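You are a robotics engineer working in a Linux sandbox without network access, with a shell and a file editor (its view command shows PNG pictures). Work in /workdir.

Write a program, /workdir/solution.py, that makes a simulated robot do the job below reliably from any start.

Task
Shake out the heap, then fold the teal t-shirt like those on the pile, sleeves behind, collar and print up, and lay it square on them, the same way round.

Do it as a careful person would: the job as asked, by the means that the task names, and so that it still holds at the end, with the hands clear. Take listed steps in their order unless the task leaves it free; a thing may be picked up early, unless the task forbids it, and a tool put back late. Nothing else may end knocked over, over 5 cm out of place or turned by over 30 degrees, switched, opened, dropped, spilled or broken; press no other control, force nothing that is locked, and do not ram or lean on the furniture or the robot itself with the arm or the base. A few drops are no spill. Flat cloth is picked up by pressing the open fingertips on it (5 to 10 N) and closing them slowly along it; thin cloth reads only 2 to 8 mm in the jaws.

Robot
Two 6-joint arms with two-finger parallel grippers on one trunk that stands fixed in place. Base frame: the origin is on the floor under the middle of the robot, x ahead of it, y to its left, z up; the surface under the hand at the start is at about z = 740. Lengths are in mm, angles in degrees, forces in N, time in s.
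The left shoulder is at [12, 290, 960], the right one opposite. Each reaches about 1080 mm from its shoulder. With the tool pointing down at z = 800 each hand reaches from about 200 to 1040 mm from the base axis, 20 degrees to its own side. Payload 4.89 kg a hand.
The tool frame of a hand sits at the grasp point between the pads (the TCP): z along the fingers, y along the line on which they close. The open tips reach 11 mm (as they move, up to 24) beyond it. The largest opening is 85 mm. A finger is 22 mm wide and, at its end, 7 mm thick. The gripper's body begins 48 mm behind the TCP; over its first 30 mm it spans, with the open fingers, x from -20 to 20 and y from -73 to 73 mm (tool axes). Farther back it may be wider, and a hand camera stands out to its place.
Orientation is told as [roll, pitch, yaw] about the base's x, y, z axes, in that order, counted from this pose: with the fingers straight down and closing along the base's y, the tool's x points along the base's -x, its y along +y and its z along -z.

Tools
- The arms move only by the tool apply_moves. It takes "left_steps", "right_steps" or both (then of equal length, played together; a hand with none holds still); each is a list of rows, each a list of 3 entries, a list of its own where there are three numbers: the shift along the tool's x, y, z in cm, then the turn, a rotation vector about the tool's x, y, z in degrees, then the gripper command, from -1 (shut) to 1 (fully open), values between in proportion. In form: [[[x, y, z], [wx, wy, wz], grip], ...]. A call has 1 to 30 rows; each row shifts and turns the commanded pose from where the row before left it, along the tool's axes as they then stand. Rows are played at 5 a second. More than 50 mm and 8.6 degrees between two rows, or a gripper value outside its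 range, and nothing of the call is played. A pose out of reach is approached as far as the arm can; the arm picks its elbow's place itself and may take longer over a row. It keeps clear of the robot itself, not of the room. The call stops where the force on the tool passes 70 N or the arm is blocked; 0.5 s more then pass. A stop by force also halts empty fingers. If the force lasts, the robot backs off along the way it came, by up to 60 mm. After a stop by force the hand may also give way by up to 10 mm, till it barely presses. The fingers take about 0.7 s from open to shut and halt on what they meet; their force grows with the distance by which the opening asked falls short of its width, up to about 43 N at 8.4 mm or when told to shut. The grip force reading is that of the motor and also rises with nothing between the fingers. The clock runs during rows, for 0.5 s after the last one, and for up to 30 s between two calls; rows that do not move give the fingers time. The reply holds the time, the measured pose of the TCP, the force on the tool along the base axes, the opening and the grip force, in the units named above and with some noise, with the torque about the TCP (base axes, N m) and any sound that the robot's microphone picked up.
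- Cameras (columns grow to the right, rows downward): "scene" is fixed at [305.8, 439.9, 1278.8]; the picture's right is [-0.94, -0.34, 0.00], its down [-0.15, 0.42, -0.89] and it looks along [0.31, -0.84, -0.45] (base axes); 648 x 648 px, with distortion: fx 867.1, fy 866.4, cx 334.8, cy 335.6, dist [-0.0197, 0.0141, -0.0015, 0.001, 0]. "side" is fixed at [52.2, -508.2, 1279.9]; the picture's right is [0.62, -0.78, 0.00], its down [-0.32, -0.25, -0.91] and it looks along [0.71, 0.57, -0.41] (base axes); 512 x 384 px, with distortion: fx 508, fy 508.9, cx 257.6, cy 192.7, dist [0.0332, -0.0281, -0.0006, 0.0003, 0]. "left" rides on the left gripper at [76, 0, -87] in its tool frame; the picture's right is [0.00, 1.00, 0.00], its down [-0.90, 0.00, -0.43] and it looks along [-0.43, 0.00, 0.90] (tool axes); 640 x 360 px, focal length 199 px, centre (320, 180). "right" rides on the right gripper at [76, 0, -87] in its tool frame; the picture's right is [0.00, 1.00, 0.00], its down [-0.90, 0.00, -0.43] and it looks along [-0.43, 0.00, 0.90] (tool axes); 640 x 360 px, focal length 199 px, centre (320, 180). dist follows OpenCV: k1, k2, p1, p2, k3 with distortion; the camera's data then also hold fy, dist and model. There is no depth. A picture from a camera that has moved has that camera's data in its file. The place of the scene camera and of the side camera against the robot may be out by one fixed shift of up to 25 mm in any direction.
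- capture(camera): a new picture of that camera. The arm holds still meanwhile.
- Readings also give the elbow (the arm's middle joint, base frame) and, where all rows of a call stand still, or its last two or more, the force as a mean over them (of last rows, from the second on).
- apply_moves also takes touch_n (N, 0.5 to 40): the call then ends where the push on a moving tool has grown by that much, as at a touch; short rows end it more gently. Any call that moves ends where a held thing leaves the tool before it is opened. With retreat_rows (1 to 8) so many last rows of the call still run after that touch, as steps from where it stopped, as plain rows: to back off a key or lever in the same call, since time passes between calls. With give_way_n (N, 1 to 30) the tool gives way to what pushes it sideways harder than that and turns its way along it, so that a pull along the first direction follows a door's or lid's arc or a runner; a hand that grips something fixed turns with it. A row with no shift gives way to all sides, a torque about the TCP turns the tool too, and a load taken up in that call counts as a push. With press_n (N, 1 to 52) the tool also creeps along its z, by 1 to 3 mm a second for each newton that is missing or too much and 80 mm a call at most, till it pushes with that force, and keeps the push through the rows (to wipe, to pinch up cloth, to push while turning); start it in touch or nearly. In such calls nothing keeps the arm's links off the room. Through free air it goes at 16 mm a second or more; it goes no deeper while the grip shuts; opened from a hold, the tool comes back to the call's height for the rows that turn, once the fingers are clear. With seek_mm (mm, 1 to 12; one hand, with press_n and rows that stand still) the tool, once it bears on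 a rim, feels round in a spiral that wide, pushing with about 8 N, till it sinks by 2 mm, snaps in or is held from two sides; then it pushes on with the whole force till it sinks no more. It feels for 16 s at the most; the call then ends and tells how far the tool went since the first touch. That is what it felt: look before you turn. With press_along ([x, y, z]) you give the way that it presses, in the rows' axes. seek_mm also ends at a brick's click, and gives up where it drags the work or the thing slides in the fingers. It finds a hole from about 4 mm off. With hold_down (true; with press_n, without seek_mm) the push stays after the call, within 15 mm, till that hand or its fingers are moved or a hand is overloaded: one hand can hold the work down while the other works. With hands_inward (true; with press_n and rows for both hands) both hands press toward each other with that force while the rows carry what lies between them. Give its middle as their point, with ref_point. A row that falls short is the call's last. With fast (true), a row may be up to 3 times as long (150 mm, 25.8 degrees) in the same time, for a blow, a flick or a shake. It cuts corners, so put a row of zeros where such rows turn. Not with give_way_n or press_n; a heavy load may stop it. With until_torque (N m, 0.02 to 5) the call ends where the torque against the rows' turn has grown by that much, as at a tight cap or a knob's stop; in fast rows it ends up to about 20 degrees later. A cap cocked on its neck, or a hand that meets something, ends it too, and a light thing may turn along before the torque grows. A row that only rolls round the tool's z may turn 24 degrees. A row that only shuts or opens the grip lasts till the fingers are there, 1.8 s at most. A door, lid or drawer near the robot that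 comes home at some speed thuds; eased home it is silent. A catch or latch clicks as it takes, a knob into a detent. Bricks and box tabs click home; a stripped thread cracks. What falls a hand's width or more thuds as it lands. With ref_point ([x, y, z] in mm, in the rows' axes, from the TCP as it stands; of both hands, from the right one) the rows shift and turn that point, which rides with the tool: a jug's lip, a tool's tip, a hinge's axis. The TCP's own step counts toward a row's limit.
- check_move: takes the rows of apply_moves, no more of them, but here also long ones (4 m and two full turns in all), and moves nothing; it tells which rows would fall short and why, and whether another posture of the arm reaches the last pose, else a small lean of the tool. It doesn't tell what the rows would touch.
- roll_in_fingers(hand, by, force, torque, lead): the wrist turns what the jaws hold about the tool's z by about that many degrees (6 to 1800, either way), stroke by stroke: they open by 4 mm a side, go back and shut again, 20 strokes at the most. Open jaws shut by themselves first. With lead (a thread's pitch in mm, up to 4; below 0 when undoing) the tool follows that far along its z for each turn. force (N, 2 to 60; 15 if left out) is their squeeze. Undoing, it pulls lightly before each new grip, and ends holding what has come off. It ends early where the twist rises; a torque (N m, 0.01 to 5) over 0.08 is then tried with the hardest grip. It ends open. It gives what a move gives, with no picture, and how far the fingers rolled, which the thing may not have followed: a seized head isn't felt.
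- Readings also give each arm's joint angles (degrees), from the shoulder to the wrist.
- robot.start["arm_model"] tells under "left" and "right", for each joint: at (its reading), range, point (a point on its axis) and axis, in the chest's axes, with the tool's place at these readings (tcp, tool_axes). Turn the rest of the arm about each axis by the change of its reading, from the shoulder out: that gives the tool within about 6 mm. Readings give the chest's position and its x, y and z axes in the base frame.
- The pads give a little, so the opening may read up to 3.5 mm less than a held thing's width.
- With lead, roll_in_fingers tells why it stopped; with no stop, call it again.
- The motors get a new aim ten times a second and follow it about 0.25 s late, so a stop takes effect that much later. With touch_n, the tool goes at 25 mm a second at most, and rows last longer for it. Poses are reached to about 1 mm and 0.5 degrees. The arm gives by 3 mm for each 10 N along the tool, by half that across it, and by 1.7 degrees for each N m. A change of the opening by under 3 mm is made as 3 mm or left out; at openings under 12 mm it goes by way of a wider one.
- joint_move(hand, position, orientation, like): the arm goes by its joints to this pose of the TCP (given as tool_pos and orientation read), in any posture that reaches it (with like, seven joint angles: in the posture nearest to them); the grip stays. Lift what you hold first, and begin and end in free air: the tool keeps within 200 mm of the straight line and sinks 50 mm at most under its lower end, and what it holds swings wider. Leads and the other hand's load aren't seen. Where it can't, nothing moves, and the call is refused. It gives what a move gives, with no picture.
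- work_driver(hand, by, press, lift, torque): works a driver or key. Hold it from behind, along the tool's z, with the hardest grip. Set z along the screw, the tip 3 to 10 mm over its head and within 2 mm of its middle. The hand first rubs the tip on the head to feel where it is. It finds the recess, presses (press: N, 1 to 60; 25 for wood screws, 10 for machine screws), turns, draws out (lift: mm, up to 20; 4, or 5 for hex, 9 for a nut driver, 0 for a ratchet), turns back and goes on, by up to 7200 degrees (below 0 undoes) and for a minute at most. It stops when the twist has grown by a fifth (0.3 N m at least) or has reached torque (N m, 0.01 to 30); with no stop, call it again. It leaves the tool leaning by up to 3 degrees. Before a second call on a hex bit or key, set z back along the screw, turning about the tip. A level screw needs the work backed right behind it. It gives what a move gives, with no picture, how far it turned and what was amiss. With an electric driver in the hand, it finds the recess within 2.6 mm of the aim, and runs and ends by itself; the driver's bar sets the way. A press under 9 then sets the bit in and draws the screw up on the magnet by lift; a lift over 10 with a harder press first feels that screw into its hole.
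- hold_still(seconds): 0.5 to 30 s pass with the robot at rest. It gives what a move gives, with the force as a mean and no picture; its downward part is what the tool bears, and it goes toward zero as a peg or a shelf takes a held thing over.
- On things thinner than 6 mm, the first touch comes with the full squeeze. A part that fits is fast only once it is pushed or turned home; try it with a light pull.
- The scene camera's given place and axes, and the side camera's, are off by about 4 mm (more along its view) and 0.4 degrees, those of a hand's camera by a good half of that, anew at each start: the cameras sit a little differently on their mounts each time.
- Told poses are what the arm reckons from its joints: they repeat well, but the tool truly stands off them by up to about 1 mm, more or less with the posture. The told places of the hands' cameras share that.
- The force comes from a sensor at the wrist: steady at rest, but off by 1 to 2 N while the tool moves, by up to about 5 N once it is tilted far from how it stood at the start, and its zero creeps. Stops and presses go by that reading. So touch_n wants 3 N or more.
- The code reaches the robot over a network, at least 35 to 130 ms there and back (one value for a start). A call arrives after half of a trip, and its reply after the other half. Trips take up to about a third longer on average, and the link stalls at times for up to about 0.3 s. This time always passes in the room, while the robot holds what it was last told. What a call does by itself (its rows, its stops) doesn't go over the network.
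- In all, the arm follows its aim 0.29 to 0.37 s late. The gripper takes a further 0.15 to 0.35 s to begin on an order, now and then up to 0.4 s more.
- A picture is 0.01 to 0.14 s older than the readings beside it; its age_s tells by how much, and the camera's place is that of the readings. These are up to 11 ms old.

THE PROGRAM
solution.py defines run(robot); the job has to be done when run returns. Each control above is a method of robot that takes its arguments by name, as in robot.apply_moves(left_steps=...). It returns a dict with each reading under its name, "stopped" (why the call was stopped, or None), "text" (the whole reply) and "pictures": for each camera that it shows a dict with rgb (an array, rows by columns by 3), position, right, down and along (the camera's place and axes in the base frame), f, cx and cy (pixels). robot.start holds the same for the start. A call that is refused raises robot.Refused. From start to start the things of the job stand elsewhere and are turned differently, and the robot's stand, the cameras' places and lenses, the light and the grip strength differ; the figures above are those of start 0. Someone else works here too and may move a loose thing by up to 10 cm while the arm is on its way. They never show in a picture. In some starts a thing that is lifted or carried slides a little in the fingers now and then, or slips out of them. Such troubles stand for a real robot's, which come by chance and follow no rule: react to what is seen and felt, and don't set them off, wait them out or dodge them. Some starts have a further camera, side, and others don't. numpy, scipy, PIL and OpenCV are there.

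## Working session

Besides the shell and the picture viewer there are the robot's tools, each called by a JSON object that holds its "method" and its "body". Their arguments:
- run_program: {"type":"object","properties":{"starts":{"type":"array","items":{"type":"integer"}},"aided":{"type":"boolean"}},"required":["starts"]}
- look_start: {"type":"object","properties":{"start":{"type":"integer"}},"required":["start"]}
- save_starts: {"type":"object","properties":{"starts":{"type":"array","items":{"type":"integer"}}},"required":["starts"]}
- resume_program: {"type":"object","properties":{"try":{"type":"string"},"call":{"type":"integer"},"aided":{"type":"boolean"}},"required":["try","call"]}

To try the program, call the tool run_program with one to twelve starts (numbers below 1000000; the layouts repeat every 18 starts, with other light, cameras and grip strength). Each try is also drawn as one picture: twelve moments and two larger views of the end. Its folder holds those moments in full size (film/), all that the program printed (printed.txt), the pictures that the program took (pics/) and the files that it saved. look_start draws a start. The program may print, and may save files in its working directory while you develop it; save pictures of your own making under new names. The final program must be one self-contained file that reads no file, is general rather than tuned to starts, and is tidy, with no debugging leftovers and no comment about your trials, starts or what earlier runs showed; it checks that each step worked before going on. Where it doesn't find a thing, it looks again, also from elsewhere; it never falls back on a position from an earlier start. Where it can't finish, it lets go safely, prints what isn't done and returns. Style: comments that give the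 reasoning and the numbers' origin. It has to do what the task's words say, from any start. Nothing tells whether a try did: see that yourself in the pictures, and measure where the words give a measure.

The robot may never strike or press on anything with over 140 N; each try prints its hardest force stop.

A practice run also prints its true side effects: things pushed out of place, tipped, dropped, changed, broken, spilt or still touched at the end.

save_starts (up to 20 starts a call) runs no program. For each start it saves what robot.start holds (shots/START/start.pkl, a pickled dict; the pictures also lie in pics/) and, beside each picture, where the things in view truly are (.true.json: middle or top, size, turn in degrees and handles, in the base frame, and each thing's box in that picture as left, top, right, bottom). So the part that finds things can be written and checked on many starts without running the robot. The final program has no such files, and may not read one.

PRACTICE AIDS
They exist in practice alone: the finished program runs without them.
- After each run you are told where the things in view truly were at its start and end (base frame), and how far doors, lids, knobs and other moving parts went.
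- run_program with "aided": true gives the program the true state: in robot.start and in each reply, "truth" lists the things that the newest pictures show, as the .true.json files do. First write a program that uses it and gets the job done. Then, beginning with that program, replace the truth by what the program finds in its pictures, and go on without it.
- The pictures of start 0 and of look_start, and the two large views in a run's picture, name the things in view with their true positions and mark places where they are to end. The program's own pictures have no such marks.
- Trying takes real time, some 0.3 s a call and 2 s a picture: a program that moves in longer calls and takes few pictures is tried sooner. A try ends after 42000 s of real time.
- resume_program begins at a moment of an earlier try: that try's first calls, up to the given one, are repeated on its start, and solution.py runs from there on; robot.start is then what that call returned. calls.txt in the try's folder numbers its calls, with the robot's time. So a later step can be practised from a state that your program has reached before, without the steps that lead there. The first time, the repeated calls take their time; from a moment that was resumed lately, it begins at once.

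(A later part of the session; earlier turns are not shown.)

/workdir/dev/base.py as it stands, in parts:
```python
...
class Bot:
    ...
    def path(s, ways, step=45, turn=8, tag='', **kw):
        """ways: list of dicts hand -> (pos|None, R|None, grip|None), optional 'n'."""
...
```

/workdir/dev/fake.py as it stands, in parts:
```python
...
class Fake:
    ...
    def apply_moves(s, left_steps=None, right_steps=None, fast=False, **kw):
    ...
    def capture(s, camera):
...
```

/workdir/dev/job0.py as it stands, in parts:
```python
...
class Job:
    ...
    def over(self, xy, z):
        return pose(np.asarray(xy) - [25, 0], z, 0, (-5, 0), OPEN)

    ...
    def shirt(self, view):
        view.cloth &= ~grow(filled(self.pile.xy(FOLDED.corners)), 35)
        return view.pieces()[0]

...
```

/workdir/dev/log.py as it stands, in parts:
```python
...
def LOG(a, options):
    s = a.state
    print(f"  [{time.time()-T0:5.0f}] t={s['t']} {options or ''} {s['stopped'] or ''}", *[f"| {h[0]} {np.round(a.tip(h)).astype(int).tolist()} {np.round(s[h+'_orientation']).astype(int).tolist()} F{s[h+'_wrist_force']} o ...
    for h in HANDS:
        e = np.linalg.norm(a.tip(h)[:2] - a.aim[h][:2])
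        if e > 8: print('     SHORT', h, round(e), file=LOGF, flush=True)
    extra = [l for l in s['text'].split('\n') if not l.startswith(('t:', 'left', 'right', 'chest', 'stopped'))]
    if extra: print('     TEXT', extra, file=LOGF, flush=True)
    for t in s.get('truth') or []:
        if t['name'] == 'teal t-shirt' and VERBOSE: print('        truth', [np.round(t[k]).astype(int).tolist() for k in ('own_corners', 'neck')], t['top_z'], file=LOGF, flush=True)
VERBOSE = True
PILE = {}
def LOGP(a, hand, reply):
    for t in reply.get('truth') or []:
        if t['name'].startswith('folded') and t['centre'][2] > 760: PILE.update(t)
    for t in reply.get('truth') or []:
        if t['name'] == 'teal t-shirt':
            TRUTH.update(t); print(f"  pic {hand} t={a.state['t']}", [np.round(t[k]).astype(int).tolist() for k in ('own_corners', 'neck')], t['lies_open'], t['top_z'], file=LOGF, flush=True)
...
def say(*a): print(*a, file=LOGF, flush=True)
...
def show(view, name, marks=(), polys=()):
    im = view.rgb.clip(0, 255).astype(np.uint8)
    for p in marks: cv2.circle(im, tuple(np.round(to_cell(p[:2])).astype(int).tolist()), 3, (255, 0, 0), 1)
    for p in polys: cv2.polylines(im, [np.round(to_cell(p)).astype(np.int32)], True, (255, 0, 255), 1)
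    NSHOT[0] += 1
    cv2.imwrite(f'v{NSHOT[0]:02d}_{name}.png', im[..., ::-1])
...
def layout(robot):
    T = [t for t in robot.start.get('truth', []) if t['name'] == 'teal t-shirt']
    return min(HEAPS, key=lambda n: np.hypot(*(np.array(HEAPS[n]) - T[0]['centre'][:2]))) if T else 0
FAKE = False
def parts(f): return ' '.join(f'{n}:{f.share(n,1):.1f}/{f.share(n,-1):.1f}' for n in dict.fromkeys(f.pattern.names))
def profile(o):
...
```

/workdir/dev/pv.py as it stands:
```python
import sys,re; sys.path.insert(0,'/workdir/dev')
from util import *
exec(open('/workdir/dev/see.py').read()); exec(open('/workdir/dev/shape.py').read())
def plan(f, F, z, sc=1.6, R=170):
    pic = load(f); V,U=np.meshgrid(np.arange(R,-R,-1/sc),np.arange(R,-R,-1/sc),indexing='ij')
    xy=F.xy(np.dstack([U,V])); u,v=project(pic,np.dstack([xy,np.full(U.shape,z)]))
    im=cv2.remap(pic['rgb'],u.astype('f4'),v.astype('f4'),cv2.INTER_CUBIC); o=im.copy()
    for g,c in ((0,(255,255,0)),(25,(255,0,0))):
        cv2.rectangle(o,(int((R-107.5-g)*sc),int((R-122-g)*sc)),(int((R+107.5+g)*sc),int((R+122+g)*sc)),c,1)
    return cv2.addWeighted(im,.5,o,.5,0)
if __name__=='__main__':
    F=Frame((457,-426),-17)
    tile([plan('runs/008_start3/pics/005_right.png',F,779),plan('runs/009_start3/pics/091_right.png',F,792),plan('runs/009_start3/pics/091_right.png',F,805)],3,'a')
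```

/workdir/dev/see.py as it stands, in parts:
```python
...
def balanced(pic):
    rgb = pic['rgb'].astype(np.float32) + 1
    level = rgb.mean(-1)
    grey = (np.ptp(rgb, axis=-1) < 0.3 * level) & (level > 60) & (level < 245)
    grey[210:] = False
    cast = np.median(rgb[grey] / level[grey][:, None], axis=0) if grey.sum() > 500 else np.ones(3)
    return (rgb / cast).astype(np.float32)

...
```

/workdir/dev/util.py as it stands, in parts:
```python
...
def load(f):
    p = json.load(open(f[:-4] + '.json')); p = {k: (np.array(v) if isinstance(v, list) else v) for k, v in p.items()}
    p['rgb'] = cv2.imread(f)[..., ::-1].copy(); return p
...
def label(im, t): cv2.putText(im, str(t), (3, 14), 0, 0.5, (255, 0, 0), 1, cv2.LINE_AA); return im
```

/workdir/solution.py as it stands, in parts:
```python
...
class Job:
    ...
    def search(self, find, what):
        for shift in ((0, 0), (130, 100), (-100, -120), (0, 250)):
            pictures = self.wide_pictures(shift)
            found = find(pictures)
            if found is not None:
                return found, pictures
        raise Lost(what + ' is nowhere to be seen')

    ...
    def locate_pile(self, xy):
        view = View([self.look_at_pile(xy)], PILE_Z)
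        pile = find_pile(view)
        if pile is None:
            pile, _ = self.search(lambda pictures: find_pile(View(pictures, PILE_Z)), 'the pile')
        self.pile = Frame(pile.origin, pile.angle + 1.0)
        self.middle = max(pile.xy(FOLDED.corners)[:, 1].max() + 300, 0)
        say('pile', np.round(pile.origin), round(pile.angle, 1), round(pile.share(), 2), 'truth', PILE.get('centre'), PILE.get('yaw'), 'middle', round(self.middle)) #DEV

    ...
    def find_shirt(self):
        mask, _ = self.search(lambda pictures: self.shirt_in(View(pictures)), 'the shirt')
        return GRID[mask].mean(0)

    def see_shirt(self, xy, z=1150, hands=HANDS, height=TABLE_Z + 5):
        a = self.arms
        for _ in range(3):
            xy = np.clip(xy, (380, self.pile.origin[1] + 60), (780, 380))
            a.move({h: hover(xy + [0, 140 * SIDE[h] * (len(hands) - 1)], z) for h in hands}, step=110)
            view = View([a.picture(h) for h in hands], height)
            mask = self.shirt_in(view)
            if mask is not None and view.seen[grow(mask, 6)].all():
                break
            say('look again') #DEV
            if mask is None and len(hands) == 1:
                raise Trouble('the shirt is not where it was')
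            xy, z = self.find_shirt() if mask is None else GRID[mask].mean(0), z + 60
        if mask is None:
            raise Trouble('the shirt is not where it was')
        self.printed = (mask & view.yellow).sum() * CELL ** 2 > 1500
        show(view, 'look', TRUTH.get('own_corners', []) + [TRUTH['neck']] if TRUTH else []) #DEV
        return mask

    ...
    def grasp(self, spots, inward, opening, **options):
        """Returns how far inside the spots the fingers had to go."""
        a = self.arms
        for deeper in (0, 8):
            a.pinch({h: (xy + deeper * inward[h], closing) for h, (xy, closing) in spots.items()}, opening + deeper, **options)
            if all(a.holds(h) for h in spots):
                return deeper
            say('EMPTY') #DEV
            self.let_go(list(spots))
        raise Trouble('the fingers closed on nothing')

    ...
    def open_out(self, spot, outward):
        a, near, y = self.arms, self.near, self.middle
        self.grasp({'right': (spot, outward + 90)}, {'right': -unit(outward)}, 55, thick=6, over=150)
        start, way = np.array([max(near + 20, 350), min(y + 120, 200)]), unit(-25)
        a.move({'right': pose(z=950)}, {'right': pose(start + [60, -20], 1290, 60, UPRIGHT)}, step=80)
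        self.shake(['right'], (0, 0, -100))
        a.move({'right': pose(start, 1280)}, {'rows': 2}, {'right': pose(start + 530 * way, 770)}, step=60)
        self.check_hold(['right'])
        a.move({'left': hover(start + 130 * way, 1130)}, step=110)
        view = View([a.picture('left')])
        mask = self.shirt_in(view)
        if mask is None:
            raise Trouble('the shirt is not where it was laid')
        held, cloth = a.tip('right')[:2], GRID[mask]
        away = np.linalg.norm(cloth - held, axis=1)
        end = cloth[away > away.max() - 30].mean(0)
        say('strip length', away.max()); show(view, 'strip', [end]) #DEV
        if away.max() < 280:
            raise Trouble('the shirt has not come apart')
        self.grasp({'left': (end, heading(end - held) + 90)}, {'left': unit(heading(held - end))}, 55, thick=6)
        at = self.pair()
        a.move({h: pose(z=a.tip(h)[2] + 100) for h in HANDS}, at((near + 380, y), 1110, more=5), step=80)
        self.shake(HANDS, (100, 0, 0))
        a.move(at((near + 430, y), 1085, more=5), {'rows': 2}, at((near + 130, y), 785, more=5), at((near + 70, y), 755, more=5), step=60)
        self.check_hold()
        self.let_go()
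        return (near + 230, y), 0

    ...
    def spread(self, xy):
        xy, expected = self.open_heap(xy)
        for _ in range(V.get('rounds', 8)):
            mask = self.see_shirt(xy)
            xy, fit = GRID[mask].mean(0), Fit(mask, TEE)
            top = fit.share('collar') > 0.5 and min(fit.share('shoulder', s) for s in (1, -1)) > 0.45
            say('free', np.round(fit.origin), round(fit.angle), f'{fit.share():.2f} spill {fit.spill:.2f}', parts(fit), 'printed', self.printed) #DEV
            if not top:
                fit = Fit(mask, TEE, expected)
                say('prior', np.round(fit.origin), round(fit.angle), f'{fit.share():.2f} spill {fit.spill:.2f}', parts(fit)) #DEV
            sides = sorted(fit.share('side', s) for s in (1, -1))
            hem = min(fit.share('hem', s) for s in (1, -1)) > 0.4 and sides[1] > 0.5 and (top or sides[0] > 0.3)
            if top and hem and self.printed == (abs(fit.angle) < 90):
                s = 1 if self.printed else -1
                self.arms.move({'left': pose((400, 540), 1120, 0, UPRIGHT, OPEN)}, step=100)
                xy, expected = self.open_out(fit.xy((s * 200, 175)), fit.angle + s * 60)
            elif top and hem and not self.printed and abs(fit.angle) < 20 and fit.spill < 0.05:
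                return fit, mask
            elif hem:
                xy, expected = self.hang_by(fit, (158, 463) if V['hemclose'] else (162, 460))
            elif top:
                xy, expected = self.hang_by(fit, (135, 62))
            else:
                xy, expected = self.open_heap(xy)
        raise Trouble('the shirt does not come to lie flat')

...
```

```bash
cd /workdir; cat > dev/t11.py <<'E'
import sys; sys.path.insert(0,'/workdir/dev')
from pv import *
# hue of warm pixels that are not the gear (floor, cardboard) in hand pictures
for f in [sorted(glob.glob(f'runs/013_start{k}/pics/*_left.png'))[-1] for k in (0,1,2,3,4,8,13,15)]+[f'shots/{k}/pics/000_left.png' for k in range(18,38,2)]:
    p=load(f); r,g,b=np.moveaxis(cv2.GaussianBlur(balanced(p),(0,0),0.7)+1,-1,0); m=((g-b)/(g+b)>0.11)&(r>0.85*g)&(g>25)
    teal=((g-r)/(g+r)>0.15); m&=~ndimage.binary_fill_holes(cv2.dilate(teal.astype('u1'),np.ones((5,5))))
    h=((g-b)/np.maximum(r-b,1))[m]
    if m.sum()>200: print(f,m.sum(),np.percentile(h,[5,50,90,99]).round(2))
E
python3 dev/t11.py; cat mk.sh; cat dev/fake3.py dev/fake.py; grep -v truth runs/013_start0/log.txt | cut -c1-150 | head -60
```

```text
runs/013_start0/pics/087_left.png 59745 [0.45 0.47 0.5  0.53]
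runs/013_start1/pics/088_left.png 51390 [0.45 0.48 0.51 0.88]
runs/013_start2/pics/091_left.png 50034 [0.46 0.48 0.52 0.99]
runs/013_start3/pics/088_left.png 44806 [0.44 0.48 0.51 0.54]
runs/013_start4/pics/088_left.png 70178 [0.45 0.48 0.53 0.93]
runs/013_start8/pics/107_left.png 51649 [0.48 0.51 0.55 0.58]
runs/013_start13/pics/086_left.png 59484 [0.45 0.47 0.51 0.55]
runs/013_start15/pics/092_left.png 43854 [0.46 0.48 0.51 0.56]
shots/18/pics/000_left.png 40477 [0.43 0.48 0.5  0.82]
shots/20/pics/000_left.png 47088 [0.47 0.49 0.53 0.55]
shots/22/pics/000_left.png 80972 [0.45 0.47 0.5  0.53]
shots/24/pics/000_left.png 47093 [0.45 0.47 0.51 0.95]
shots/26/pics/000_left.png 43624 [0.45 0.48 0.52 0.53]
shots/28/pics/000_left.png 38900 [0.46 0.48 0.51 0.54]
shots/30/pics/000_left.png 45340 [0.47 0.49 0.53 0.87]
shots/32/pics/000_left.png 39380 [0.45 0.48 0.51 0.54]
shots/34/pics/000_left.png 53250 [0.44 0.46 0.49 0.52]
shots/36/pics/000_left.png 46824 [0.45 0.48 0.53 0.96]
cat dev/see.py dev/shape.py dev/arms.py dev/log.py dev/var.py dev/job.py $* > solution.py
"""Offline run of the whole job on synthetic scenes."""
import sys; sys.path.insert(0,'/workdir/dev')
from fake import *
import glob
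os.makedirs('/tmp/fake', exist_ok=True); os.chdir('/tmp/fake')
g = {}; exec(open('/workdir/solution.py').read() + open('/workdir/dev/scene.py').read(), g); n = int(sys.argv[1]); f = Fake(n); f.g = g; g['VERBOSE'] = False
things = sum((json.load(open(x))['things'] for x in sorted(glob.glob(f'/workdir/shots/{n}/pics/*.true.json'))), []); f.start['truth'] = things
pile = g['Frame'](*[(t['centre'][:2], t['yaw'] + 89) for t in things if t['name'].startswith('folded') and t['centre'][2] > 760][0])
near = {4: 490, 5: 400, 13: 383, 12: 390, 17: 440, 0: 340, 6: 340, 10: 300, 16: 390, 7: 330, 14: 290}.get(n, 245)
g['near_edge'] = lambda *a: near
def picture(self, hand):
    if hand not in g['HANDS']: return
    j = g['JOB'][0]; j.first = pile
    if not hasattr(j, 'near'): j.near = near
    if not hasattr(j, 'middle'): j.middle = 0
    return g['synthetic'](self, hand)
g['Arms'].picture = picture
g['run'](f)
print(open('log.txt').read())
"""Kinematic stand-in: checks row limits and code paths, no cloth."""
import pickle, numpy as np, json, sys, os
from scipy.spatial.transform import Rotation as Rot
sys.path.insert(0,'/workdir/dev'); import kin, cv2
DOWN = np.diag([-1.0, 1.0, -1.0])
class Fake:
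    class Refused(Exception): pass
    def __init__(s, n):
        s.start = pickle.load(open(f'/workdir/shots/{n}/start.pkl', 'rb'))
        s.start['truth'] = json.load(open(f'/workdir/shots/{n}/pics/000_right.true.json'))['things']
        s.s = dict(s.start); s.n = 0
    def apply_moves(s, left_steps=None, right_steps=None, fast=False, **kw):
        if fast: assert 'press_n' not in kw
        if left_steps and right_steps: assert len(left_steps) == len(right_steps)
        P = {h: [(np.array(s.s[h + '_tool_pos']), Rot.from_euler('xyz', s.s[h + '_orientation'], degrees=True).as_matrix() @ DOWN)] for h in ('left', 'right')}
        for h, rows in (('left', left_steps), ('right', right_steps)):
            if not rows: continue
            assert 1 <= len(rows) <= 30
            p = np.array(s.s[h + '_tool_pos']); R = Rot.from_euler('xyz', s.s[h + '_orientation'], degrees=True).as_matrix() @ DOWN
            for a, w, g in rows:
                k = 3 if fast else 1
                assert np.linalg.norm(a) <= 5 * k and np.linalg.norm(w) <= 8.6 * k and -1 <= g <= 1, (a, w, g)
                p = p + R @ np.array(a) * 10; R = R @ Rot.from_rotvec(w, degrees=True).as_matrix(); P[h].append((p, R))
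            s.s[h + '_tool_pos'] = p.tolist(); s.s[h + '_orientation'] = Rot.from_matrix(R @ DOWN).as_euler('xyz', degrees=True).tolist()
            s.s[h + '_opening'] = round(max(4.0, (g + 1) * 42.5), 1); n = len(rows)
        cl = min(kin.clearance(P['left'][min(i, len(P['left']) - 1)], P['right'][min(i, len(P['right']) - 1)]) for i in range(n + 1))
        st = max(kin.stretch(h, *q)[0] for h in P for q in P[h]); low = min((q[0] - 87 * q[1][:, 2] + 76 * q[1][:, 0])[2] for h in P for q in P[h])
        if cl[0] < 50 or st > 812 or low < 790: s.g['say']('   !!! clearance', cl, 'stretch', round(st), 'cam z', round(low))
        s.s['t'] = round(s.s['t'] + 0.2 * n + 0.6, 1); s.s['pictures'] = {}
        return dict(s.s)
    def capture(s, camera):
        pic = dict(s.start['pictures'][camera])
        if camera in ('left', 'right'):
            p = np.array(s.s[camera + '_tool_pos']); R = Rot.from_euler('xyz', s.s[camera + '_orientation'], degrees=True).as_matrix() @ DOWN
            pic.update(position=p + R @ [76, 0, -87], right=R @ [0, 1, 0], down=R @ [-.9, 0, -.436], along=R @ [-.436, 0, .9])
            im = np.full((360, 640, 3), (150, 100, 50), np.uint8)
            for poly, z, col in s.g['fake_scene'](s):
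                poly = np.array(poly, float); poly = np.vstack([np.linspace(a, b, 30) for a, b in zip(poly, np.roll(poly, -1, 0))])
                u, v = s.g['project'](pic, np.c_[poly, np.full(len(poly), z)]); cv2.fillPoly(im, [np.clip(np.c_[u, v], -3000, 3000).round().astype(np.int32)], col)
            pic['rgb'] = im
        return dict(truth=s.start['truth'], pictures={camera: pic})
    def hold_still(s, seconds): s.s['t'] += seconds; return dict(s.s)
if __name__ == '__main__':
    os.makedirs('/tmp/fake', exist_ok=True); os.chdir('/tmp/fake')
    g = {}; exec(open('/workdir/solution.py').read(), g); n = int(sys.argv[1]); f = Fake(n); f.g = g; g['FAKE'] = True
    import glob
    things = sum((json.load(open(x))['things'] for x in sorted(glob.glob(f'/workdir/shots/{n}/pics/*.true.json'))), []); f.start['truth'] = things
    pile = g['Frame'](*[(t['centre'][:2], t['yaw'] + 90) for t in things if t['name'].startswith('folded') and t['centre'][2] > 760][0]); heap = np.array(g['HEAPS'][n])
    near = {4: 490, 5: 400, 13: 383, 12: 390, 17: 440, 0: 340, 6: 340, 10: 300}.get(n, 245); teal = (70, 170, 140)
    def scene(s):
        cy = max(pile.xy(g['FOLDED'].corners)[:, 1].max() + 315, 0); t = g['NSHOT'][0]
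        if t < 2: shirt = heap + [(100, 0), (0, 70), (10, 130), (-50, 130), (-40, 70), (-100, 0), (0, -70)]
        elif t == 2: tip = np.array(s.s['right_tool_pos'][:2]); shirt = g['Frame'](tip, 155).xy([(0, 0), (80, 380), (0, 480), (-80, 380)])
        elif t == 3: shirt = g['Frame']((near - 90, cy + 35), -9).xy(np.array([p for p in g['TEE'].corners if p[1] > 100]))
        else: shirt = g['Frame']((max(near + 485, 850) - 463, cy), 0).xy(g['TEE'].corners)
        return [([(near, 600), (near + 800, 600), (near + 800, -750), (near, -750)], 740, (170, 170, 170)), (pile.xy(g['FOLDED'].corners), 781, teal),
                (pile.xy([(40, 0), (40, -80), (-40, -80), (-40, 0)]), 781, (220, 210, 60)), (shirt, 743, teal)]
    g['fake_scene'] = scene; g['run'](f)
    print(open('log.txt').read())
layout 0 {'rounds': 4, 'opening': 32, 'lean': (20, 35), 'hemclose': 90, 'sweep': 0, 'halflean': 30, 'release': 36, 'inset': 18, 'carry': 56, 'hem': 0,
  [    1] t=1.3   | l [559, 221, 1200] [0, -5, 0] F[-0.1, -0.8, -0.1] o85.1 | r [560, -220, 1200] [0, 15, 0] F[-0.8, -0.3, 0.1] o85.1
  pic left t=1.3 [[[684, -138, 741], [620, -110, 741], [603, 9, 741], [662, -54, 741]], [651, -69, 816]] 0.17 842.0
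  pic right t=1.3 [[[684, -138, 741], [620, -110, 741], [603, 9, 741], [662, -54, 741]], [651, -69, 816]] 0.17 842.0
near 338.0
  [    4] t=3.3   | l [480, 299, 1120] [0, 0, 0] F[0.3, -0.2, 0.6] o85.1 | r [479, -426, 1080] [0, 5, 0] F[-0.4, 0.4, 0.5] o85.1
  pic right t=3.3 [[[684, -138, 741], [620, -110, 741], [603, 9, 741], [662, -54, 741]], [651, -69, 816]] 0.17 842.0
  [    6] t=5.0   | l [400, 540, 1121] [0, 0, 0] F[0.4, -0.1, 0.0] o85.1 | r [480, -425, 1080] [0, 5, 0] F[-0.4, -0.1, 0.1] o85.1
  [    8] t=7.3   | l [400, 541, 1121] [0, 0, 0] F[0.3, -0.5, 0.0] o85.1 | r [614, -88, 1029] [0, 5, 0] F[-0.8, 0.0, 0.2] o85.1
  pic right t=7.3 [[[684, -138, 741], [620, -110, 741], [603, 9, 741], [662, -54, 741]], [651, -69, 816]] 0.17 842.0
  [   57] t=11.5   | l [400, 541, 1121] [0, 0, 0] F[0.1, -0.3, 0.0] o85.1 | r [587, -1, 742] [0, 0, 128] F[-0.4, -0.4, 0.5] o55.7
  [  161] t=14.4 {'press_n': 7.0}  | l [400, 541, 1121] [0, 0, 0] F[0.2, -0.3, 0.2] o85.1 | r [588, -1, 742] [0, 0, 128] F[0.5, -0.4, 6.5] o6.1
  [  262] t=16.7   | l [400, 541, 1121] [0, 0, 0] F[0.2, -0.2, 0.4] o85.1 | r [418, 99, 1286] [0, 0, 60] F[-0.4, -0.3, -1.1] o5.8
  [  346] t=18.8   | l [400, 540, 1121] [0, 0, 0] F[-0.1, -0.1, 0.1] o85.1 | r [418, 99, 1287] [0, 0, 60] F[-0.2, 0.1, -1.1] o5.8
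  [  508] t=22.9   | l [400, 540, 1121] [0, 0, 0] F[-0.4, 0.1, -0.6] o85.1 | r [837, -105, 771] [0, 0, 60] F[-0.7, 0.3, -0.1] o5.8
  [  610] t=25.5   | l [451, 65, 1129] [0, 5, 0] F[0.1, -0.4, 0.3] o85.1 | r [837, -105, 771] [0, 0, 60] F[-0.3, 0.3, -0.3] o5.8
  pic left t=25.5 [[[468, 45, 742], [603, -5, 748], [837, -108, 770], [385, 4, 744]], [637, -98, 742]] 0.39 797.0
strip length 464.2899121574445
  [  703] t=27.8   | l [404, 7, 743] [0, 0, -14] F[0.1, -0.2, 0.4] o55.0 | r [837, -105, 771] [0, 0, 60] F[-0.3, 0.0, -0.2] o5.8
  [  834] t=31.1 {'press_n': 7.0}  | l [405, 6, 742] [0, 0, -14] F[-0.7, -1.0, 7.1] o3.2 | r [837, -105, 771] [0, 0, 60] F[-0.4, -0.1, -0.1] o5.8
  [  974] t=34.4   | l [718, 225, 1106] [0, 0, -90] F[0.1, -0.4, -0.5] o3.2 | r [718, -224, 1110] [0, 0, -16] F[-0.3, 0.4, -0.9] o5.8
  [ 1054] t=36.8   | l [718, 224, 1105] [0, 0, -90] F[0.5, -0.5, -0.2] o3.2 | r [718, -225, 1110] [0, 0, -15] F[0.2, 0.5, -0.5] o5.8
  [ 1176] t=40.1   | l [409, 226, 755] [0, 0, -90] F[0.0, -0.1, 0.4] o3.2 | r [408, -225, 755] [0, 0, -16] F[0.5, 0.1, -0.2] o5.8
  [ 1221] t=42.2   | l [410, 226, 815] [0, 0, -90] F[0.0, -0.2, 0.1] o30.1 | r [408, -225, 815] [0, 0, -16] F[-0.3, 0.1, 0.0] o29.4
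  [ 1222] t=43.9   | l [544, 141, 1150] [0, 5, 0] F[-0.1, -0.6, -0.4] o85.1 | r [542, -140, 1150] [0, 5, 0] F[-0.5, 0.3, -0.5] o85.1
  pic left t=43.9 [[[749, 101, 742], [684, -237, 744], [407, -237, 755], [402, 242, 741]], [481, -20, 742]] 0.71 782.0
  pic right t=43.9 [[[749, 101, 742], [684, -237, 744], [407, -237, 755], [402, 242, 741]], [481, -20, 742]] 0.71 782.0
free [244.  -1.] -8 0.51 spill 0.00 collar:0.0/0.0 shoulder:0.0/0.0 sleeve:0.3/0.2 side:1.0/0.8 hem:0.9/0.9 printed False
prior [244.  -1.] -8 0.51 spill 0.00 collar:0.0/0.0 shoulder:0.0/0.0 sleeve:0.3/0.2 side:1.0/0.8 hem:0.9/0.9
  [ 1238] t=46.5   | l [725, 86, 743] [0, 0, -8] F[-0.2, -0.3, 0.5] o44.8 | r [679, -223, 742] [0, 0, -8] F[0.3, -0.2, 0.5] o45.4
  [ 1339] t=50.0 {'press_n': 7.0}  | l [725, 84, 742] [0, 0, -8] F[-2.4, -3.4, 7.9] o3.2 | r [680, -222, 742] [0, 0, -8] F[0.4, 3.0, 6.0] o3.2
  [ 1409] t=52.7   | l [372, 152, 1287] [0, 0, 0] F[0.3, -2.4, -0.8] o3.2 | r [375, -154, 1288] [0, 0, 0] F[0.0, 2.3, -0.9] o3.2
  [ 1456] t=54.6   | l [371, 152, 1287] [0, 0, 0] F[0.1, -2.9, -0.2] o3.2 | r [374, -154, 1289] [0, 0, 0] F[0.0, 2.6, -0.8] o3.2
  [ 1495] t=56.5   | l [340, 155, 1235] [0, 0, 0] F[-0.1, -3.5, -0.2] o3.2 | r [340, -155, 1235] [0, 0, 0] F[0.3, 3.1, -0.1] o3.2
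  pic left t=56.5 [[[363, 155, 1241], [345, -156, 1244], [367, -175, 876], [355, 177, 878]], [332, 13, 803]] 0.13 1257.0
  pic scene t=56.5 [[[363, 155, 1241], [345, -156, 1244], [364, -181, 876], [347, 177, 877]], [332, 13, 803]] 0.13 1257.0
  [ 1582] t=59.8   | l [849, 156, 750] [0, 0, 0] F[-0.3, -3.4, 0.7] o3.2 | r [848, -155, 749] [0, 0, 0] F[-0.3, 3.2, -0.3] o3.2
  [ 1614] t=61.1   | l [849, 157, 743] [0, 0, 0] F[-0.8, -3.6, 1.9] o3.2 | r [848, -155, 743] [0, 0, 0] F[-0.5, 3.8, 0.5] o3.2
  [ 1652] t=63.2   | l [849, 177, 804] [0, 0, 0] F[0.3, -0.5, -0.2] o40.3 | r [849, -176, 805] [0, 0, 0] F[-0.1, 0.1, -0.9] o40.0
  [ 1654] t=65.6   | l [601, 140, 1150] [0, 5, 0] F[0.0, 0.2, 0.1] o85.1 | r [603, -139, 1150] [0, 5, 0] F[-0.7, 0.1, 0.2] o85.1
  pic left t=65.6 [[[873, 155, 742], [859, -157, 742], [516, -159, 743], [518, 217, 741]], [395, 18, 743]] 0.95 766.0
  pic right t=65.6 [[[873, 155, 742], [859, -157, 742], [516, -159, 743], [518, 217, 741]], [395, 18, 743]] 0.95 766.0
free [384.  13.] -2 0.70 spill 0.00 collar:1.0/0.9 shoulder:0.9/1.0 sleeve:0.6/0.2 side:0.8/0.8 hem:0.8/0.9 printed False
frame [384.  13.] -1.6 centre 2.0 -1.0
side 1 edges {'sleeve': 237, 'hem': 164} lines {'hem': 84, 'sleeve': 106} ['sleeve', 'hem'] L[162, 237, 220, 175, 172, 164] R[-164, -210, -178, -175, 
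  [ 1657] t=68.5   | l [378, 463, 1151] [0, 5, 0] F[-0.1, -0.5, -0.1] o85.1 | r [521, 132, 950] [0, 5, 0] F[-0.4, 0.1, -0.5] o85.1
  [ 1671] t=70.2   | l [378, 463, 1152] [0, 5, 0] F[0.1, 0.0, 0.0] o85.1 | r [526, 233, 744] [0, 0, -2] F[-0.4, 0.4, 0.7] o31.7
  [ 1737] t=73.0 {'press_n': 7.0}  | l [377, 463, 1152] [0, 5, 0] F[0.1, 0.0, -0.3] o85.1 | r [527, 232, 742] [0, 0, -2] F[-0.9, -0.9, 6.7] o4.8
  [ 1773] t=74.5   | l [378, 463, 1151] [0, 5, 0] F[0.1, -0.3, -0.1] o85.1 | r [523, 174, 782] [35, 0, -2] F[-0.9, 1.1, 0.0] o4.8
  [ 1825] t=77.2   | l [849, 153, 952] [0, 0, 0] F[-0.1, -0.4, -0.3] o85.1 | r [523, 174, 782] [35, 0, -2] F[-1.1, 0.6, 0.4] o4.8
  [ 1865] t=79.8   | l [848, 149, 742] [0, 0, -2] F[0.2, 0.3, 1.5] o31.7 | r [523, 174, 782] [35, 0, -2] F[-1.3, 0.6, 0.2] o4.8
  [ 1912] t=82.5 {'press_n': 7.0}  | l [848, 148, 743] [0, 0, -2] F[0.1, 1.1, 7.5] o3.5 | r [523, 174, 782] [35, 0, -2] F[-1.0, 0.7, 0.4] o4.8
  [ 1952] t=84.7   | l [845, 54, 754] [20, 0, -2] F[-0.6, 0.2, 1.3] o3.5 | r [520, 35, 766] [35, 0, -2] F[-1.1, 0.6, 1.1] o4.8
  [ 1979] t=87.0   | l [843, -6, 829] [17, -7, -3] F[-0.2, -0.5, -0.7] o30.4 | r [518, -25, 830] [35, 0, -1] F[-1.1, 0.7, -0.1] o29.4
  [ 1981] t=88.8   | l [599, 147, 1150] [0, 5, 0] F[-0.2, 0.0, -0.2] o85.1 | r [598, -134, 1150] [0, 5, 0] F[0.0, 0.4, -0.3] o85.1
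  pic left t=88.8 [[[867, 45, 753], [862, -146, 742], [518, -158, 743], [509, 44, 749]], [399, 25, 742]] 0.72 777.0
  pic right t=88.8 [[[867, 45, 753], [862, -146, 742], [518, -158, 743], [509, 44, 749]], [399, 25, 742]] 0.72 777.0
side 1 edges {'sleeve': 107, 'hem': 99} lines {'hem': 84, 'sleeve': 106} [] L[110, 107, 104, 103, 99, 96] R[-156, -206, -192, -167, -163, -157] ends[[
side -1 edges {'sleeve': -206, 'hem': -154} lines {'hem': -73, 'sleeve': -104} ['sleeve', 'hem'] L[110, 107, 104, 103, 99, 96] R[-156, -206, -192, -16
  [ 1983] t=91.6   | l [515, -82, 950] [0, 5, 0] F[0.2, -0.1, -0.1] o85.1 | r [382, -436, 1149] [0, 5, 0] F[-0.4, 0.7, -0.5] o85.1
```

```bash
cd /workdir; python3 - <<'E'
import pickle
for k in (0,4):
    s=pickle.load(open(f'shots/{k}/start.pkl','rb')); print([x for x in s], s['chest position'] if 'chest position' in s else None)
    print(s['arm_model']['left'])
E
cat dev/scene.py
```

```text
['stopped', 'text', 't', 'left_tool_pos', 'left_orientation', 'left_wrist_force', 'left_torque', 'left_opening', 'left_finger_force', 'left_joint angles', 'left_elbow', 'right_tool_pos', 'right_orientation', 'right_wrist_force', 'right_torque', 'right_opening', 'right_finger_force', 'right_joint angles', 'right_elbow', 'chest position', 'chest axes', 'pictures', 'arm_model'] [-0.2, 0.2, 959.8]
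{'at': [20.15, 11.8, 0.0, 88.17, 100.02, 89.98, 20.13], 'range': [[-170.0, 170.0], [-95.0, 112.0], [0.0, 0.0], [2.0, 164.0], [-66.0, 273.0], [-170.0, 170.0], [-175.0, 175.0]], 'point': [[60.0, 420.0, 0.0], [12.5, 290.4, 0.0], [12.5, 290.4, 0.0], [139.2, 383.5, 416.0], [501.6, 250.5, 348.1], [457.9, 131.3, 348.1], [551.8, 96.8, 248.2]], 'axis': [[0.0, 0.0, -1.0], [0.3444, 0.9388, 0.0], [0.0, 0.0, 0.0], [0.3444, 0.9388, 0.0], [-0.3444, -0.9388, 0.0], [0.9388, -0.3444, 0.0008], [-0.0006, 0.0005, 1.0]], 'slides': [False, False, False, False, False, False, False], 'tcp': [551.9, 96.7, 106.1], 'tool_axes': [[-1.0, 0.0004, -0.0006], [0.0004, 1.0, -0.0005], [0.0006, -0.0005, -1.0]]}
['stopped', 'text', 't', 'left_tool_pos', 'left_orientation', 'left_wrist_force', 'left_torque', 'left_opening', 'left_finger_force', 'left_joint angles', 'left_elbow', 'right_tool_pos', 'right_orientation', 'right_wrist_force', 'right_torque', 'right_opening', 'right_finger_force', 'right_joint angles', 'right_elbow', 'chest position', 'chest axes', 'pictures', 'arm_model'] [0.1, 0.0, 959.9]
{'at': [19.53, 11.71, 0.0, 91.2, 102.95, 89.98, 19.58], 'range': [[-170.0, 170.0], [-95.0, 112.0], [0.0, 0.0], [2.0, 164.0], [-66.0, 273.0], [-170.0, 170.0], [-175.0, 175.0]], 'point': [[60.0, 420.0, 0.0], [13.9, 289.9, 0.0], [13.9, 289.9, 0.0], [139.0, 384.6, 416.2], [499.1, 256.8, 328.6], [456.6, 137.1, 328.6], [550.9, 103.7, 228.7]], 'axis': [[0.0, 0.0, -1.0], [0.3343, 0.9425, 0.0], [0.0, 0.0, 0.0], [0.3343, 0.9425, 0.0], [-0.3343, -0.9425, 0.0], [0.9425, -0.3343, 0.0008], [-0.0007, 0.0005, 1.0]], 'slides': [False, False, False, False, False, False, False], 'tcp': [551.0, 103.6, 86.6], 'tool_axes': [[-1.0, -0.0009, -0.0007], [-0.0009, 1.0, -0.0005], [0.0007, -0.0005, -1.0]]}

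# ---- synthetic scenes for rehearsals (dev only)
STAGE = [0]; JOB = []
_pinch, _init = Arms.pinch, Job.__init__
def pinch(self, *a, **k): STAGE[0] += 1; return _pinch(self, *a, **k)
def init(self, robot): _init(self, robot); JOB.append(self)
Arms.pinch, Job.__init__ = pinch, init
def synthetic(arms, hand):
    j = JOB[0]; t = STAGE[0]; near, y = j.near, j.middle; R = arms.axes(hand); p = np.array(arms.state[hand + '_tool_pos'])
    pic = dict(position=p + R @ [76, 0, -87], right=R @ [0, 1, 0], down=R @ [-.9, 0, -.436], along=R @ [-.436, 0, .9], f=199., cx=320., cy=180.)
    F = Frame((max(near + 485, 850) - 463, y), 0); c = TEE.corners.copy(); half = 106 - (c[:, 1] - 135) * 9 / 325
    if t == 0: shirt = np.array(HEAPS[LAYOUT[0]]) + [(100, 0), (0, 70), (10, 130), (-50, 130), (-40, 70), (-100, 0), (0, -70)]
    elif t == 1: shirt = Frame(arms.tip('right')[:2], 155).xy([(0, 0), (80, 380), (0, 480), (-80, 380)])
    elif t == 2: shirt = (Frame((near - 90, y + 35), -9) if True else Frame((max(near + 60, 370) + 520, y), 180)).xy(np.array([p for p in TEE.corners if p[1] > 100]))
    elif t <= 7:
        c[:, 0] = np.clip(c[:, 0], -half if t == 7 else -265, half if t >= 5 else 265); shirt = F.xy(c)
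    elif t == 8: shirt = F.xy([(104, -40), (104, 215), (-104, 215), (-104, -40)])
    else: shirt = j.pile.xy(FOLDED.corners)
    im = np.full((360, 640, 3), 170, np.uint8); teal = (70, 170, 140); pile = Frame(j.pile.origin, j.pile.angle - 1) if hasattr(j, 'pile') else j.first
    for poly, z, col in ((shirt, 743, teal), (pile.xy(FOLDED.corners), 779, teal), (pile.xy([(44, -3), (44, -83), (-36, -83), (-36, -3)]), 779, (220, 210, 60))):
        poly = np.array(poly, float); poly = np.vstack([np.linspace(a, b, 30) for a, b in zip(poly, np.roll(poly, -1, 0))])
        u, v = project(pic, np.c_[poly, np.full(len(poly), z)]); cv2.fillPoly(im, [np.clip(np.c_[u, v] * 8, -30000, 30000).round().astype(np.int32)], col, shift=3)
    return dict(pic, rgb=im)
LAYOUT = [0]
_choose = choose
def choose(robot): LAYOUT[0] = layout(robot); _choose(robot)
```

```bash
cd /workdir; mkdir -p dev/old; cp dev/{see,shape,arms,job,var,log}.py dev/old/
cat > dev/see.py <<'E'
"""Shake out the heaped t-shirt, fold it like those on the pile and lay it square on them.

1. Shake out. The shirt is hung by a loose end, then by that end and the one farthest from it, then by its two
   hem corners. Laid down from there it lies flat, print down, with the collar toward the robot.
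2. Fold. Each side goes onto the back together with its sleeve; then the hem is brought to the collar.
3. Stack. The packet is lifted by its fold and laid on the pile, loose ends first. That turns it over, so that
   collar and print are up and the collar points away from the robot.

All is measured with the hand cameras, which are the best calibrated and can be brought right over the cloth.
Lengths are in mm and angles in degrees, in the robot's base frame; a heading counts from x toward y.
"""
import time, pickle #DEV
import cv2
import numpy as np
from scipy import ndimage
from scipy.spatial.transform import Rotation

# ---------------------------------------------------------------------------------------------------------------
# Seeing: the pictures are redrawn as one plan of the table, on which cloth is told by its colour.

TABLE_Z = 740.0
CELL = 2.0                        # about one pixel of a hand camera from 400 mm up
X_FAR, Y_LEFT = 1300.0, 900.0     # the plan covers all that the arms can reach
GRID_X, GRID_Y = np.meshgrid(np.arange(X_FAR, 100, -CELL), np.arange(Y_LEFT, -1000, -CELL), indexing='ij')
GRID = np.stack([GRID_X, GRID_Y], -1)
# The pixels of a hand camera that its own open fingers cover.
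OWN_FINGERS = np.array([(0, 360), (0, 345), (115, 272), (165, 260), (225, 205), (262, 205), (262, 262), (250, 314),
                        (390, 314), (380, 262), (380, 205), (418, 205), (478, 260), (528, 272), (640, 345),
                        (640, 360)], np.int32)


def unit(degrees):
    return np.array([np.cos(np.radians(degrees)), np.sin(np.radians(degrees))])


def heading(vector):
    return float(np.degrees(np.arctan2(vector[1], vector[0])))


def wrap(degrees, period=360.0):
    return (degrees + period / 2) % period - period / 2


def to_cell(xy):
    xy = np.asarray(xy, float)
    return np.stack([(Y_LEFT - xy[..., 1]) / CELL, (X_FAR - xy[..., 0]) / CELL], -1)


def from_cell(cell):
    cell = np.asarray(cell, float)
    return np.stack([X_FAR - cell[..., 1] * CELL, Y_LEFT - cell[..., 0] * CELL], -1)


def disc(radius):
    n = 2 * int(round(radius / CELL)) + 1
    return cv2.getStructuringElement(cv2.MORPH_ELLIPSE, (n, n))


def grow(mask, mm):
    return cv2.distanceTransform((~mask).astype(np.uint8), cv2.DIST_L2, 5) * CELL <= mm


def area(mask):
    return mask.sum() * CELL ** 2


def filled(polygon):
    return cv2.fillPoly(np.zeros(GRID_X.shape, np.uint8), [np.round(to_cell(polygon)).astype(np.int32)], 1) > 0


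def hull(mask):
    return filled(cv2.convexHull(GRID[mask].astype(np.float32))[:, 0])


def pieces(mask, least):
    """The connected parts of a mask that cover at least so many mm2, the largest first."""
    labels, _ = ndimage.label(mask)
    sizes = np.bincount(labels.ravel())[1:] * CELL ** 2
    return [labels == i + 1 for i in np.argsort(-sizes) if sizes[i] >= least]


def project(picture, points):
    rays = points - picture['position']
    scale = picture['f'] / np.maximum(rays @ picture['along'], 1e-3)
    return picture['cx'] + scale * (rays @ picture['right']), picture['cy'] + scale * (rays @ picture['down'])


def balanced(picture):
    """The picture without its colour cast. The table is grey, and fills most of the rows above the fingers."""
    rgb = picture['rgb'].astype(np.float32) + 1
    level = rgb.mean(-1)
    grey = (np.ptp(rgb, axis=-1) < 0.3 * level) & (level > 60) & (level < 245)
    grey[210:] = False
    cast = np.median(rgb[grey] / level[grey][:, None], axis=0) if grey.sum() > 500 else np.ones(3)
    return (rgb / cast).astype(np.float32)


class View:
    """A plan of the level z; each spot is taken from the nearest camera that sees it."""

    def __init__(self, pictures, z=TABLE_Z + 4):
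        points = np.dstack([GRID, np.full(GRID_X.shape, z)])
        self.rgb = np.zeros(points.shape, np.float32)
        nearest = np.full(GRID_X.shape, np.inf)
        for picture in pictures:
            columns, rows = (a.astype(np.float32) for a in project(picture, points))
            clear = np.ones(picture['rgb'].shape[:2], np.uint8)
            cv2.fillPoly(clear, [OWN_FINGERS], 0)
            clear[[0, -1]] = clear[:, [0, -1]] = 0
            away = np.linalg.norm(points - picture['position'], axis=-1)
            take = (cv2.remap(clear, columns, rows, cv2.INTER_NEAREST) > 0) & (away < nearest)
            self.rgb[take] = cv2.remap(balanced(picture), columns, rows, cv2.INTER_LINEAR)[take]
            nearest[take] = away[take]
        self.seen = np.isfinite(nearest)
        r, g, b = np.moveaxis(cv2.GaussianBlur(self.rgb, (0, 0), 0.7) + 1, -1, 0)
        # Ratios hold in any light. Green over red is 0.3 on teal and 0 on grey, so a blurred edge lies halfway.
        self.teal = self.seen & ((g - r) / (g + r) > 0.15) & (g > 0.98 * b) & (g > 22)
        # Green over blue is 0.08 on teal and at least 0.2 on the yellow print, even where that is overexposed.
        # (g - b) / (r - b) is at least 0.7 on the print and 0.5 on wood and cardboard.
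        warm = ((g - b) / (g + b) > 0.13) & (r > 0.85 * g)
        self.yellow = self.seen & warm & (g - b > 0.62 * (r - b)) & grow(self.teal, 25)
        self.grey = self.seen & (np.ptp([r, g, b], axis=0) < 0.2 * g) & (g > 45)
        cloth = cv2.morphologyEx((self.teal | self.yellow).astype(np.uint8), cv2.MORPH_OPEN, disc(2))
        self.cloth = ndimage.binary_fill_holes(cloth)

    def gears(self):
        """The middles of the printed gears of which at least half shows (a whole one covers 7000 mm2)."""
        return [GRID[gear].mean(0) for gear in pieces(ndimage.binary_fill_holes(self.yellow), 3500)]

E
cat > dev/shape.py <<'E'

# ---------------------------------------------------------------------------------------------------------------
# Shapes: the outlines of the flat and of the folded shirt, and how they are found in a plan.

class Frame:
    """A place on the table: v runs along its heading and u to the left of that."""

    def __init__(self, origin, angle):
        self.origin, self.angle = np.asarray(origin, float), float(angle)
        self.axes = np.array([unit(angle + 90), unit(angle)])

    def xy(self, uv):
        return self.origin + np.asarray(uv, float) @ self.axes

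    def uv(self, xy):
        return (np.asarray(xy, float) - self.origin) @ self.axes.T


class Pattern:
    """A symmetric outline, given as the named parts of its half with u > 0 and sampled every 12 mm."""

    def __init__(self, half):
        whole = [(name, side, np.array(line, float)[::side] * [side, 1])
                 for side in (1, -1) for name, line in half[::side]]
        self.corners = np.vstack([line for _, _, line in whole])
        samples = []
        for name, side, line in whole:
            for start, step in zip(line, np.diff(line, axis=0)):
                n = max(1, round(np.linalg.norm(step) / 12))
                outward = np.array([step[1], -step[0]]) / np.linalg.norm(step)
                samples += [(start + (i + 0.5) / n * step, outward, name, side) for i in range(n)]
        self.points, self.normals, self.names, self.sides = (np.array(column) for column in zip(*samples))


# The garment's own measures. Flat, v runs from the collar to the hem; folded, from the fold to the collar.
TEE = Pattern([('collar', [(0, 17), (30, 13), (55, 0)]),
               ('shoulder', [(55, 0), (75, 15), (149, 45)]),
               ('sleeve', [(149, 45), (198, 70), (273, 123), (217, 215), (179, 204)]),
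               ('side', [(179, 204), (177, 481)]),
               ('hem', [(177, 481), (0, 481)])])
FOLDED = Pattern([('fold', [(0, -113), (99, -110)]),
                  ('side', [(99, -110), (101, 105)]),
                  ('top', [(101, 105), (0, 108)])])
GEAR = np.array([4.0, -43.0])     # the middle of the print on a folded shirt
PILE_Z = TABLE_Z + 39             # the pile's top: two folded shirts


def border(mask):
    lines, _ = cv2.findContours(mask.astype(np.uint8), cv2.RETR_EXTERNAL, cv2.CHAIN_APPROX_NONE)
    return from_cell(max(lines, key=len)[:, 0])


def sample(field, xy):
    return ndimage.map_coordinates(field, np.moveaxis(to_cell(xy), -1, 0)[::-1], order=1, mode='nearest')


class Fit(Frame):
    """Where a pattern lies best on a piece of cloth, of which parts may be turned in.

    about: the heading that it must have within 35 degrees. anchor: (uv, xy), a point of it and where that lies.
    Places and turns are complex numbers here, so that many guesses are refined at once.
    """

    def __init__(self, mask, pattern, about=None, anchor=None):
        inside = mask.astype(np.uint8)
        outer, inner = (cv2.distanceTransform(part, cv2.DIST_L2, 5) for part in (1 - inside, inside))
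        field = CELL * (outer - inner + inside - 0.5)       # distance from the cloth's edge, negative on the cloth
        rim = border(mask) @ [1, 1j]
        points, normals = pattern.points @ [1j, 1], pattern.normals @ [1j, 1]

        # Each guess lays one point of the pattern on one point of the rim, edge along edge.
        along = np.roll(rim, -8) - np.roll(rim, 8)
        turn = (-1j * along / np.maximum(abs(along), 1e-6))[::6, None] / normals[::3]
        shift = rim[::6, None] - turn * points[::3]
        likely = abs(wrap(np.degrees(np.angle(turn)) - (about or 0))) <= (180 if about is None else 35)
        if anchor:
            miss = abs(shift + turn * (anchor[0] @ [1j, 1]) - anchor[1] @ [1, 1j])
            likely &= miss <= max(25, miss.min())
        turn, shift = turn[likely][:, None], shift[likely][:, None]

        def match(tolerance, every=1):
            """A point counts where the cloth's edge is near it and runs the same way."""
            p, n = shift + turn * points[::every], turn * normals[::every]
            before, behind = (sample(field, np.stack([q.real, q.imag], -1)) for q in (p + 6 * n, p - 6 * n))
            gap = (before + behind) / 2
            return np.clip((before - behind) / 10, 0, 1) ** 2 * np.exp(-(gap / tolerance) ** 2), gap, p, n

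        # The best guesses are refined by damped least squares; a turn counts as the shift that it makes at 200 mm.
        best = np.argsort(-match(14, 2)[0].sum(1))[:120]
        turn, shift = turn[best], shift[best]
        for tolerance in (25, 20, 15, 12, 10, 8, 8, 8):
            weight, gap, p, n = match(tolerance)
            slope = np.stack([n.real, n.imag, ((p - shift).conj() * n).imag / 200], -1)
            normal = np.einsum('hp,hpi,hpj->hij', weight, slope, slope) + 0.3 * np.eye(3)
            step = -np.linalg.solve(normal, np.einsum('hp,hpi->hi', weight * gap, slope)[..., None])
            shift, turn = shift + step[:, 0] + 1j * step[:, 1], turn * np.exp(1j * step[:, 2] / 200)

        # Cloth can be missing from the pattern but can hardly lie outside it, so that share of the rim counts against.
        weight = match(10)[0]
        corners = pattern.corners[:, ::-1].astype(np.float32)
        spill = np.array([np.mean([cv2.pointPolygonTest(corners, (q.real, q.imag), True) < -20 for q in guess])
                          for guess in (rim[::12] - shift) / turn])
        best = np.argmax(weight.mean(1) - 0.5 * spill)
        super().__init__([shift[best, 0].real, shift[best, 0].imag], np.degrees(np.angle(turn[best, 0])))
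        self.pattern, self.weight, self.spill = pattern, weight[best], spill[best]

    def share(self):
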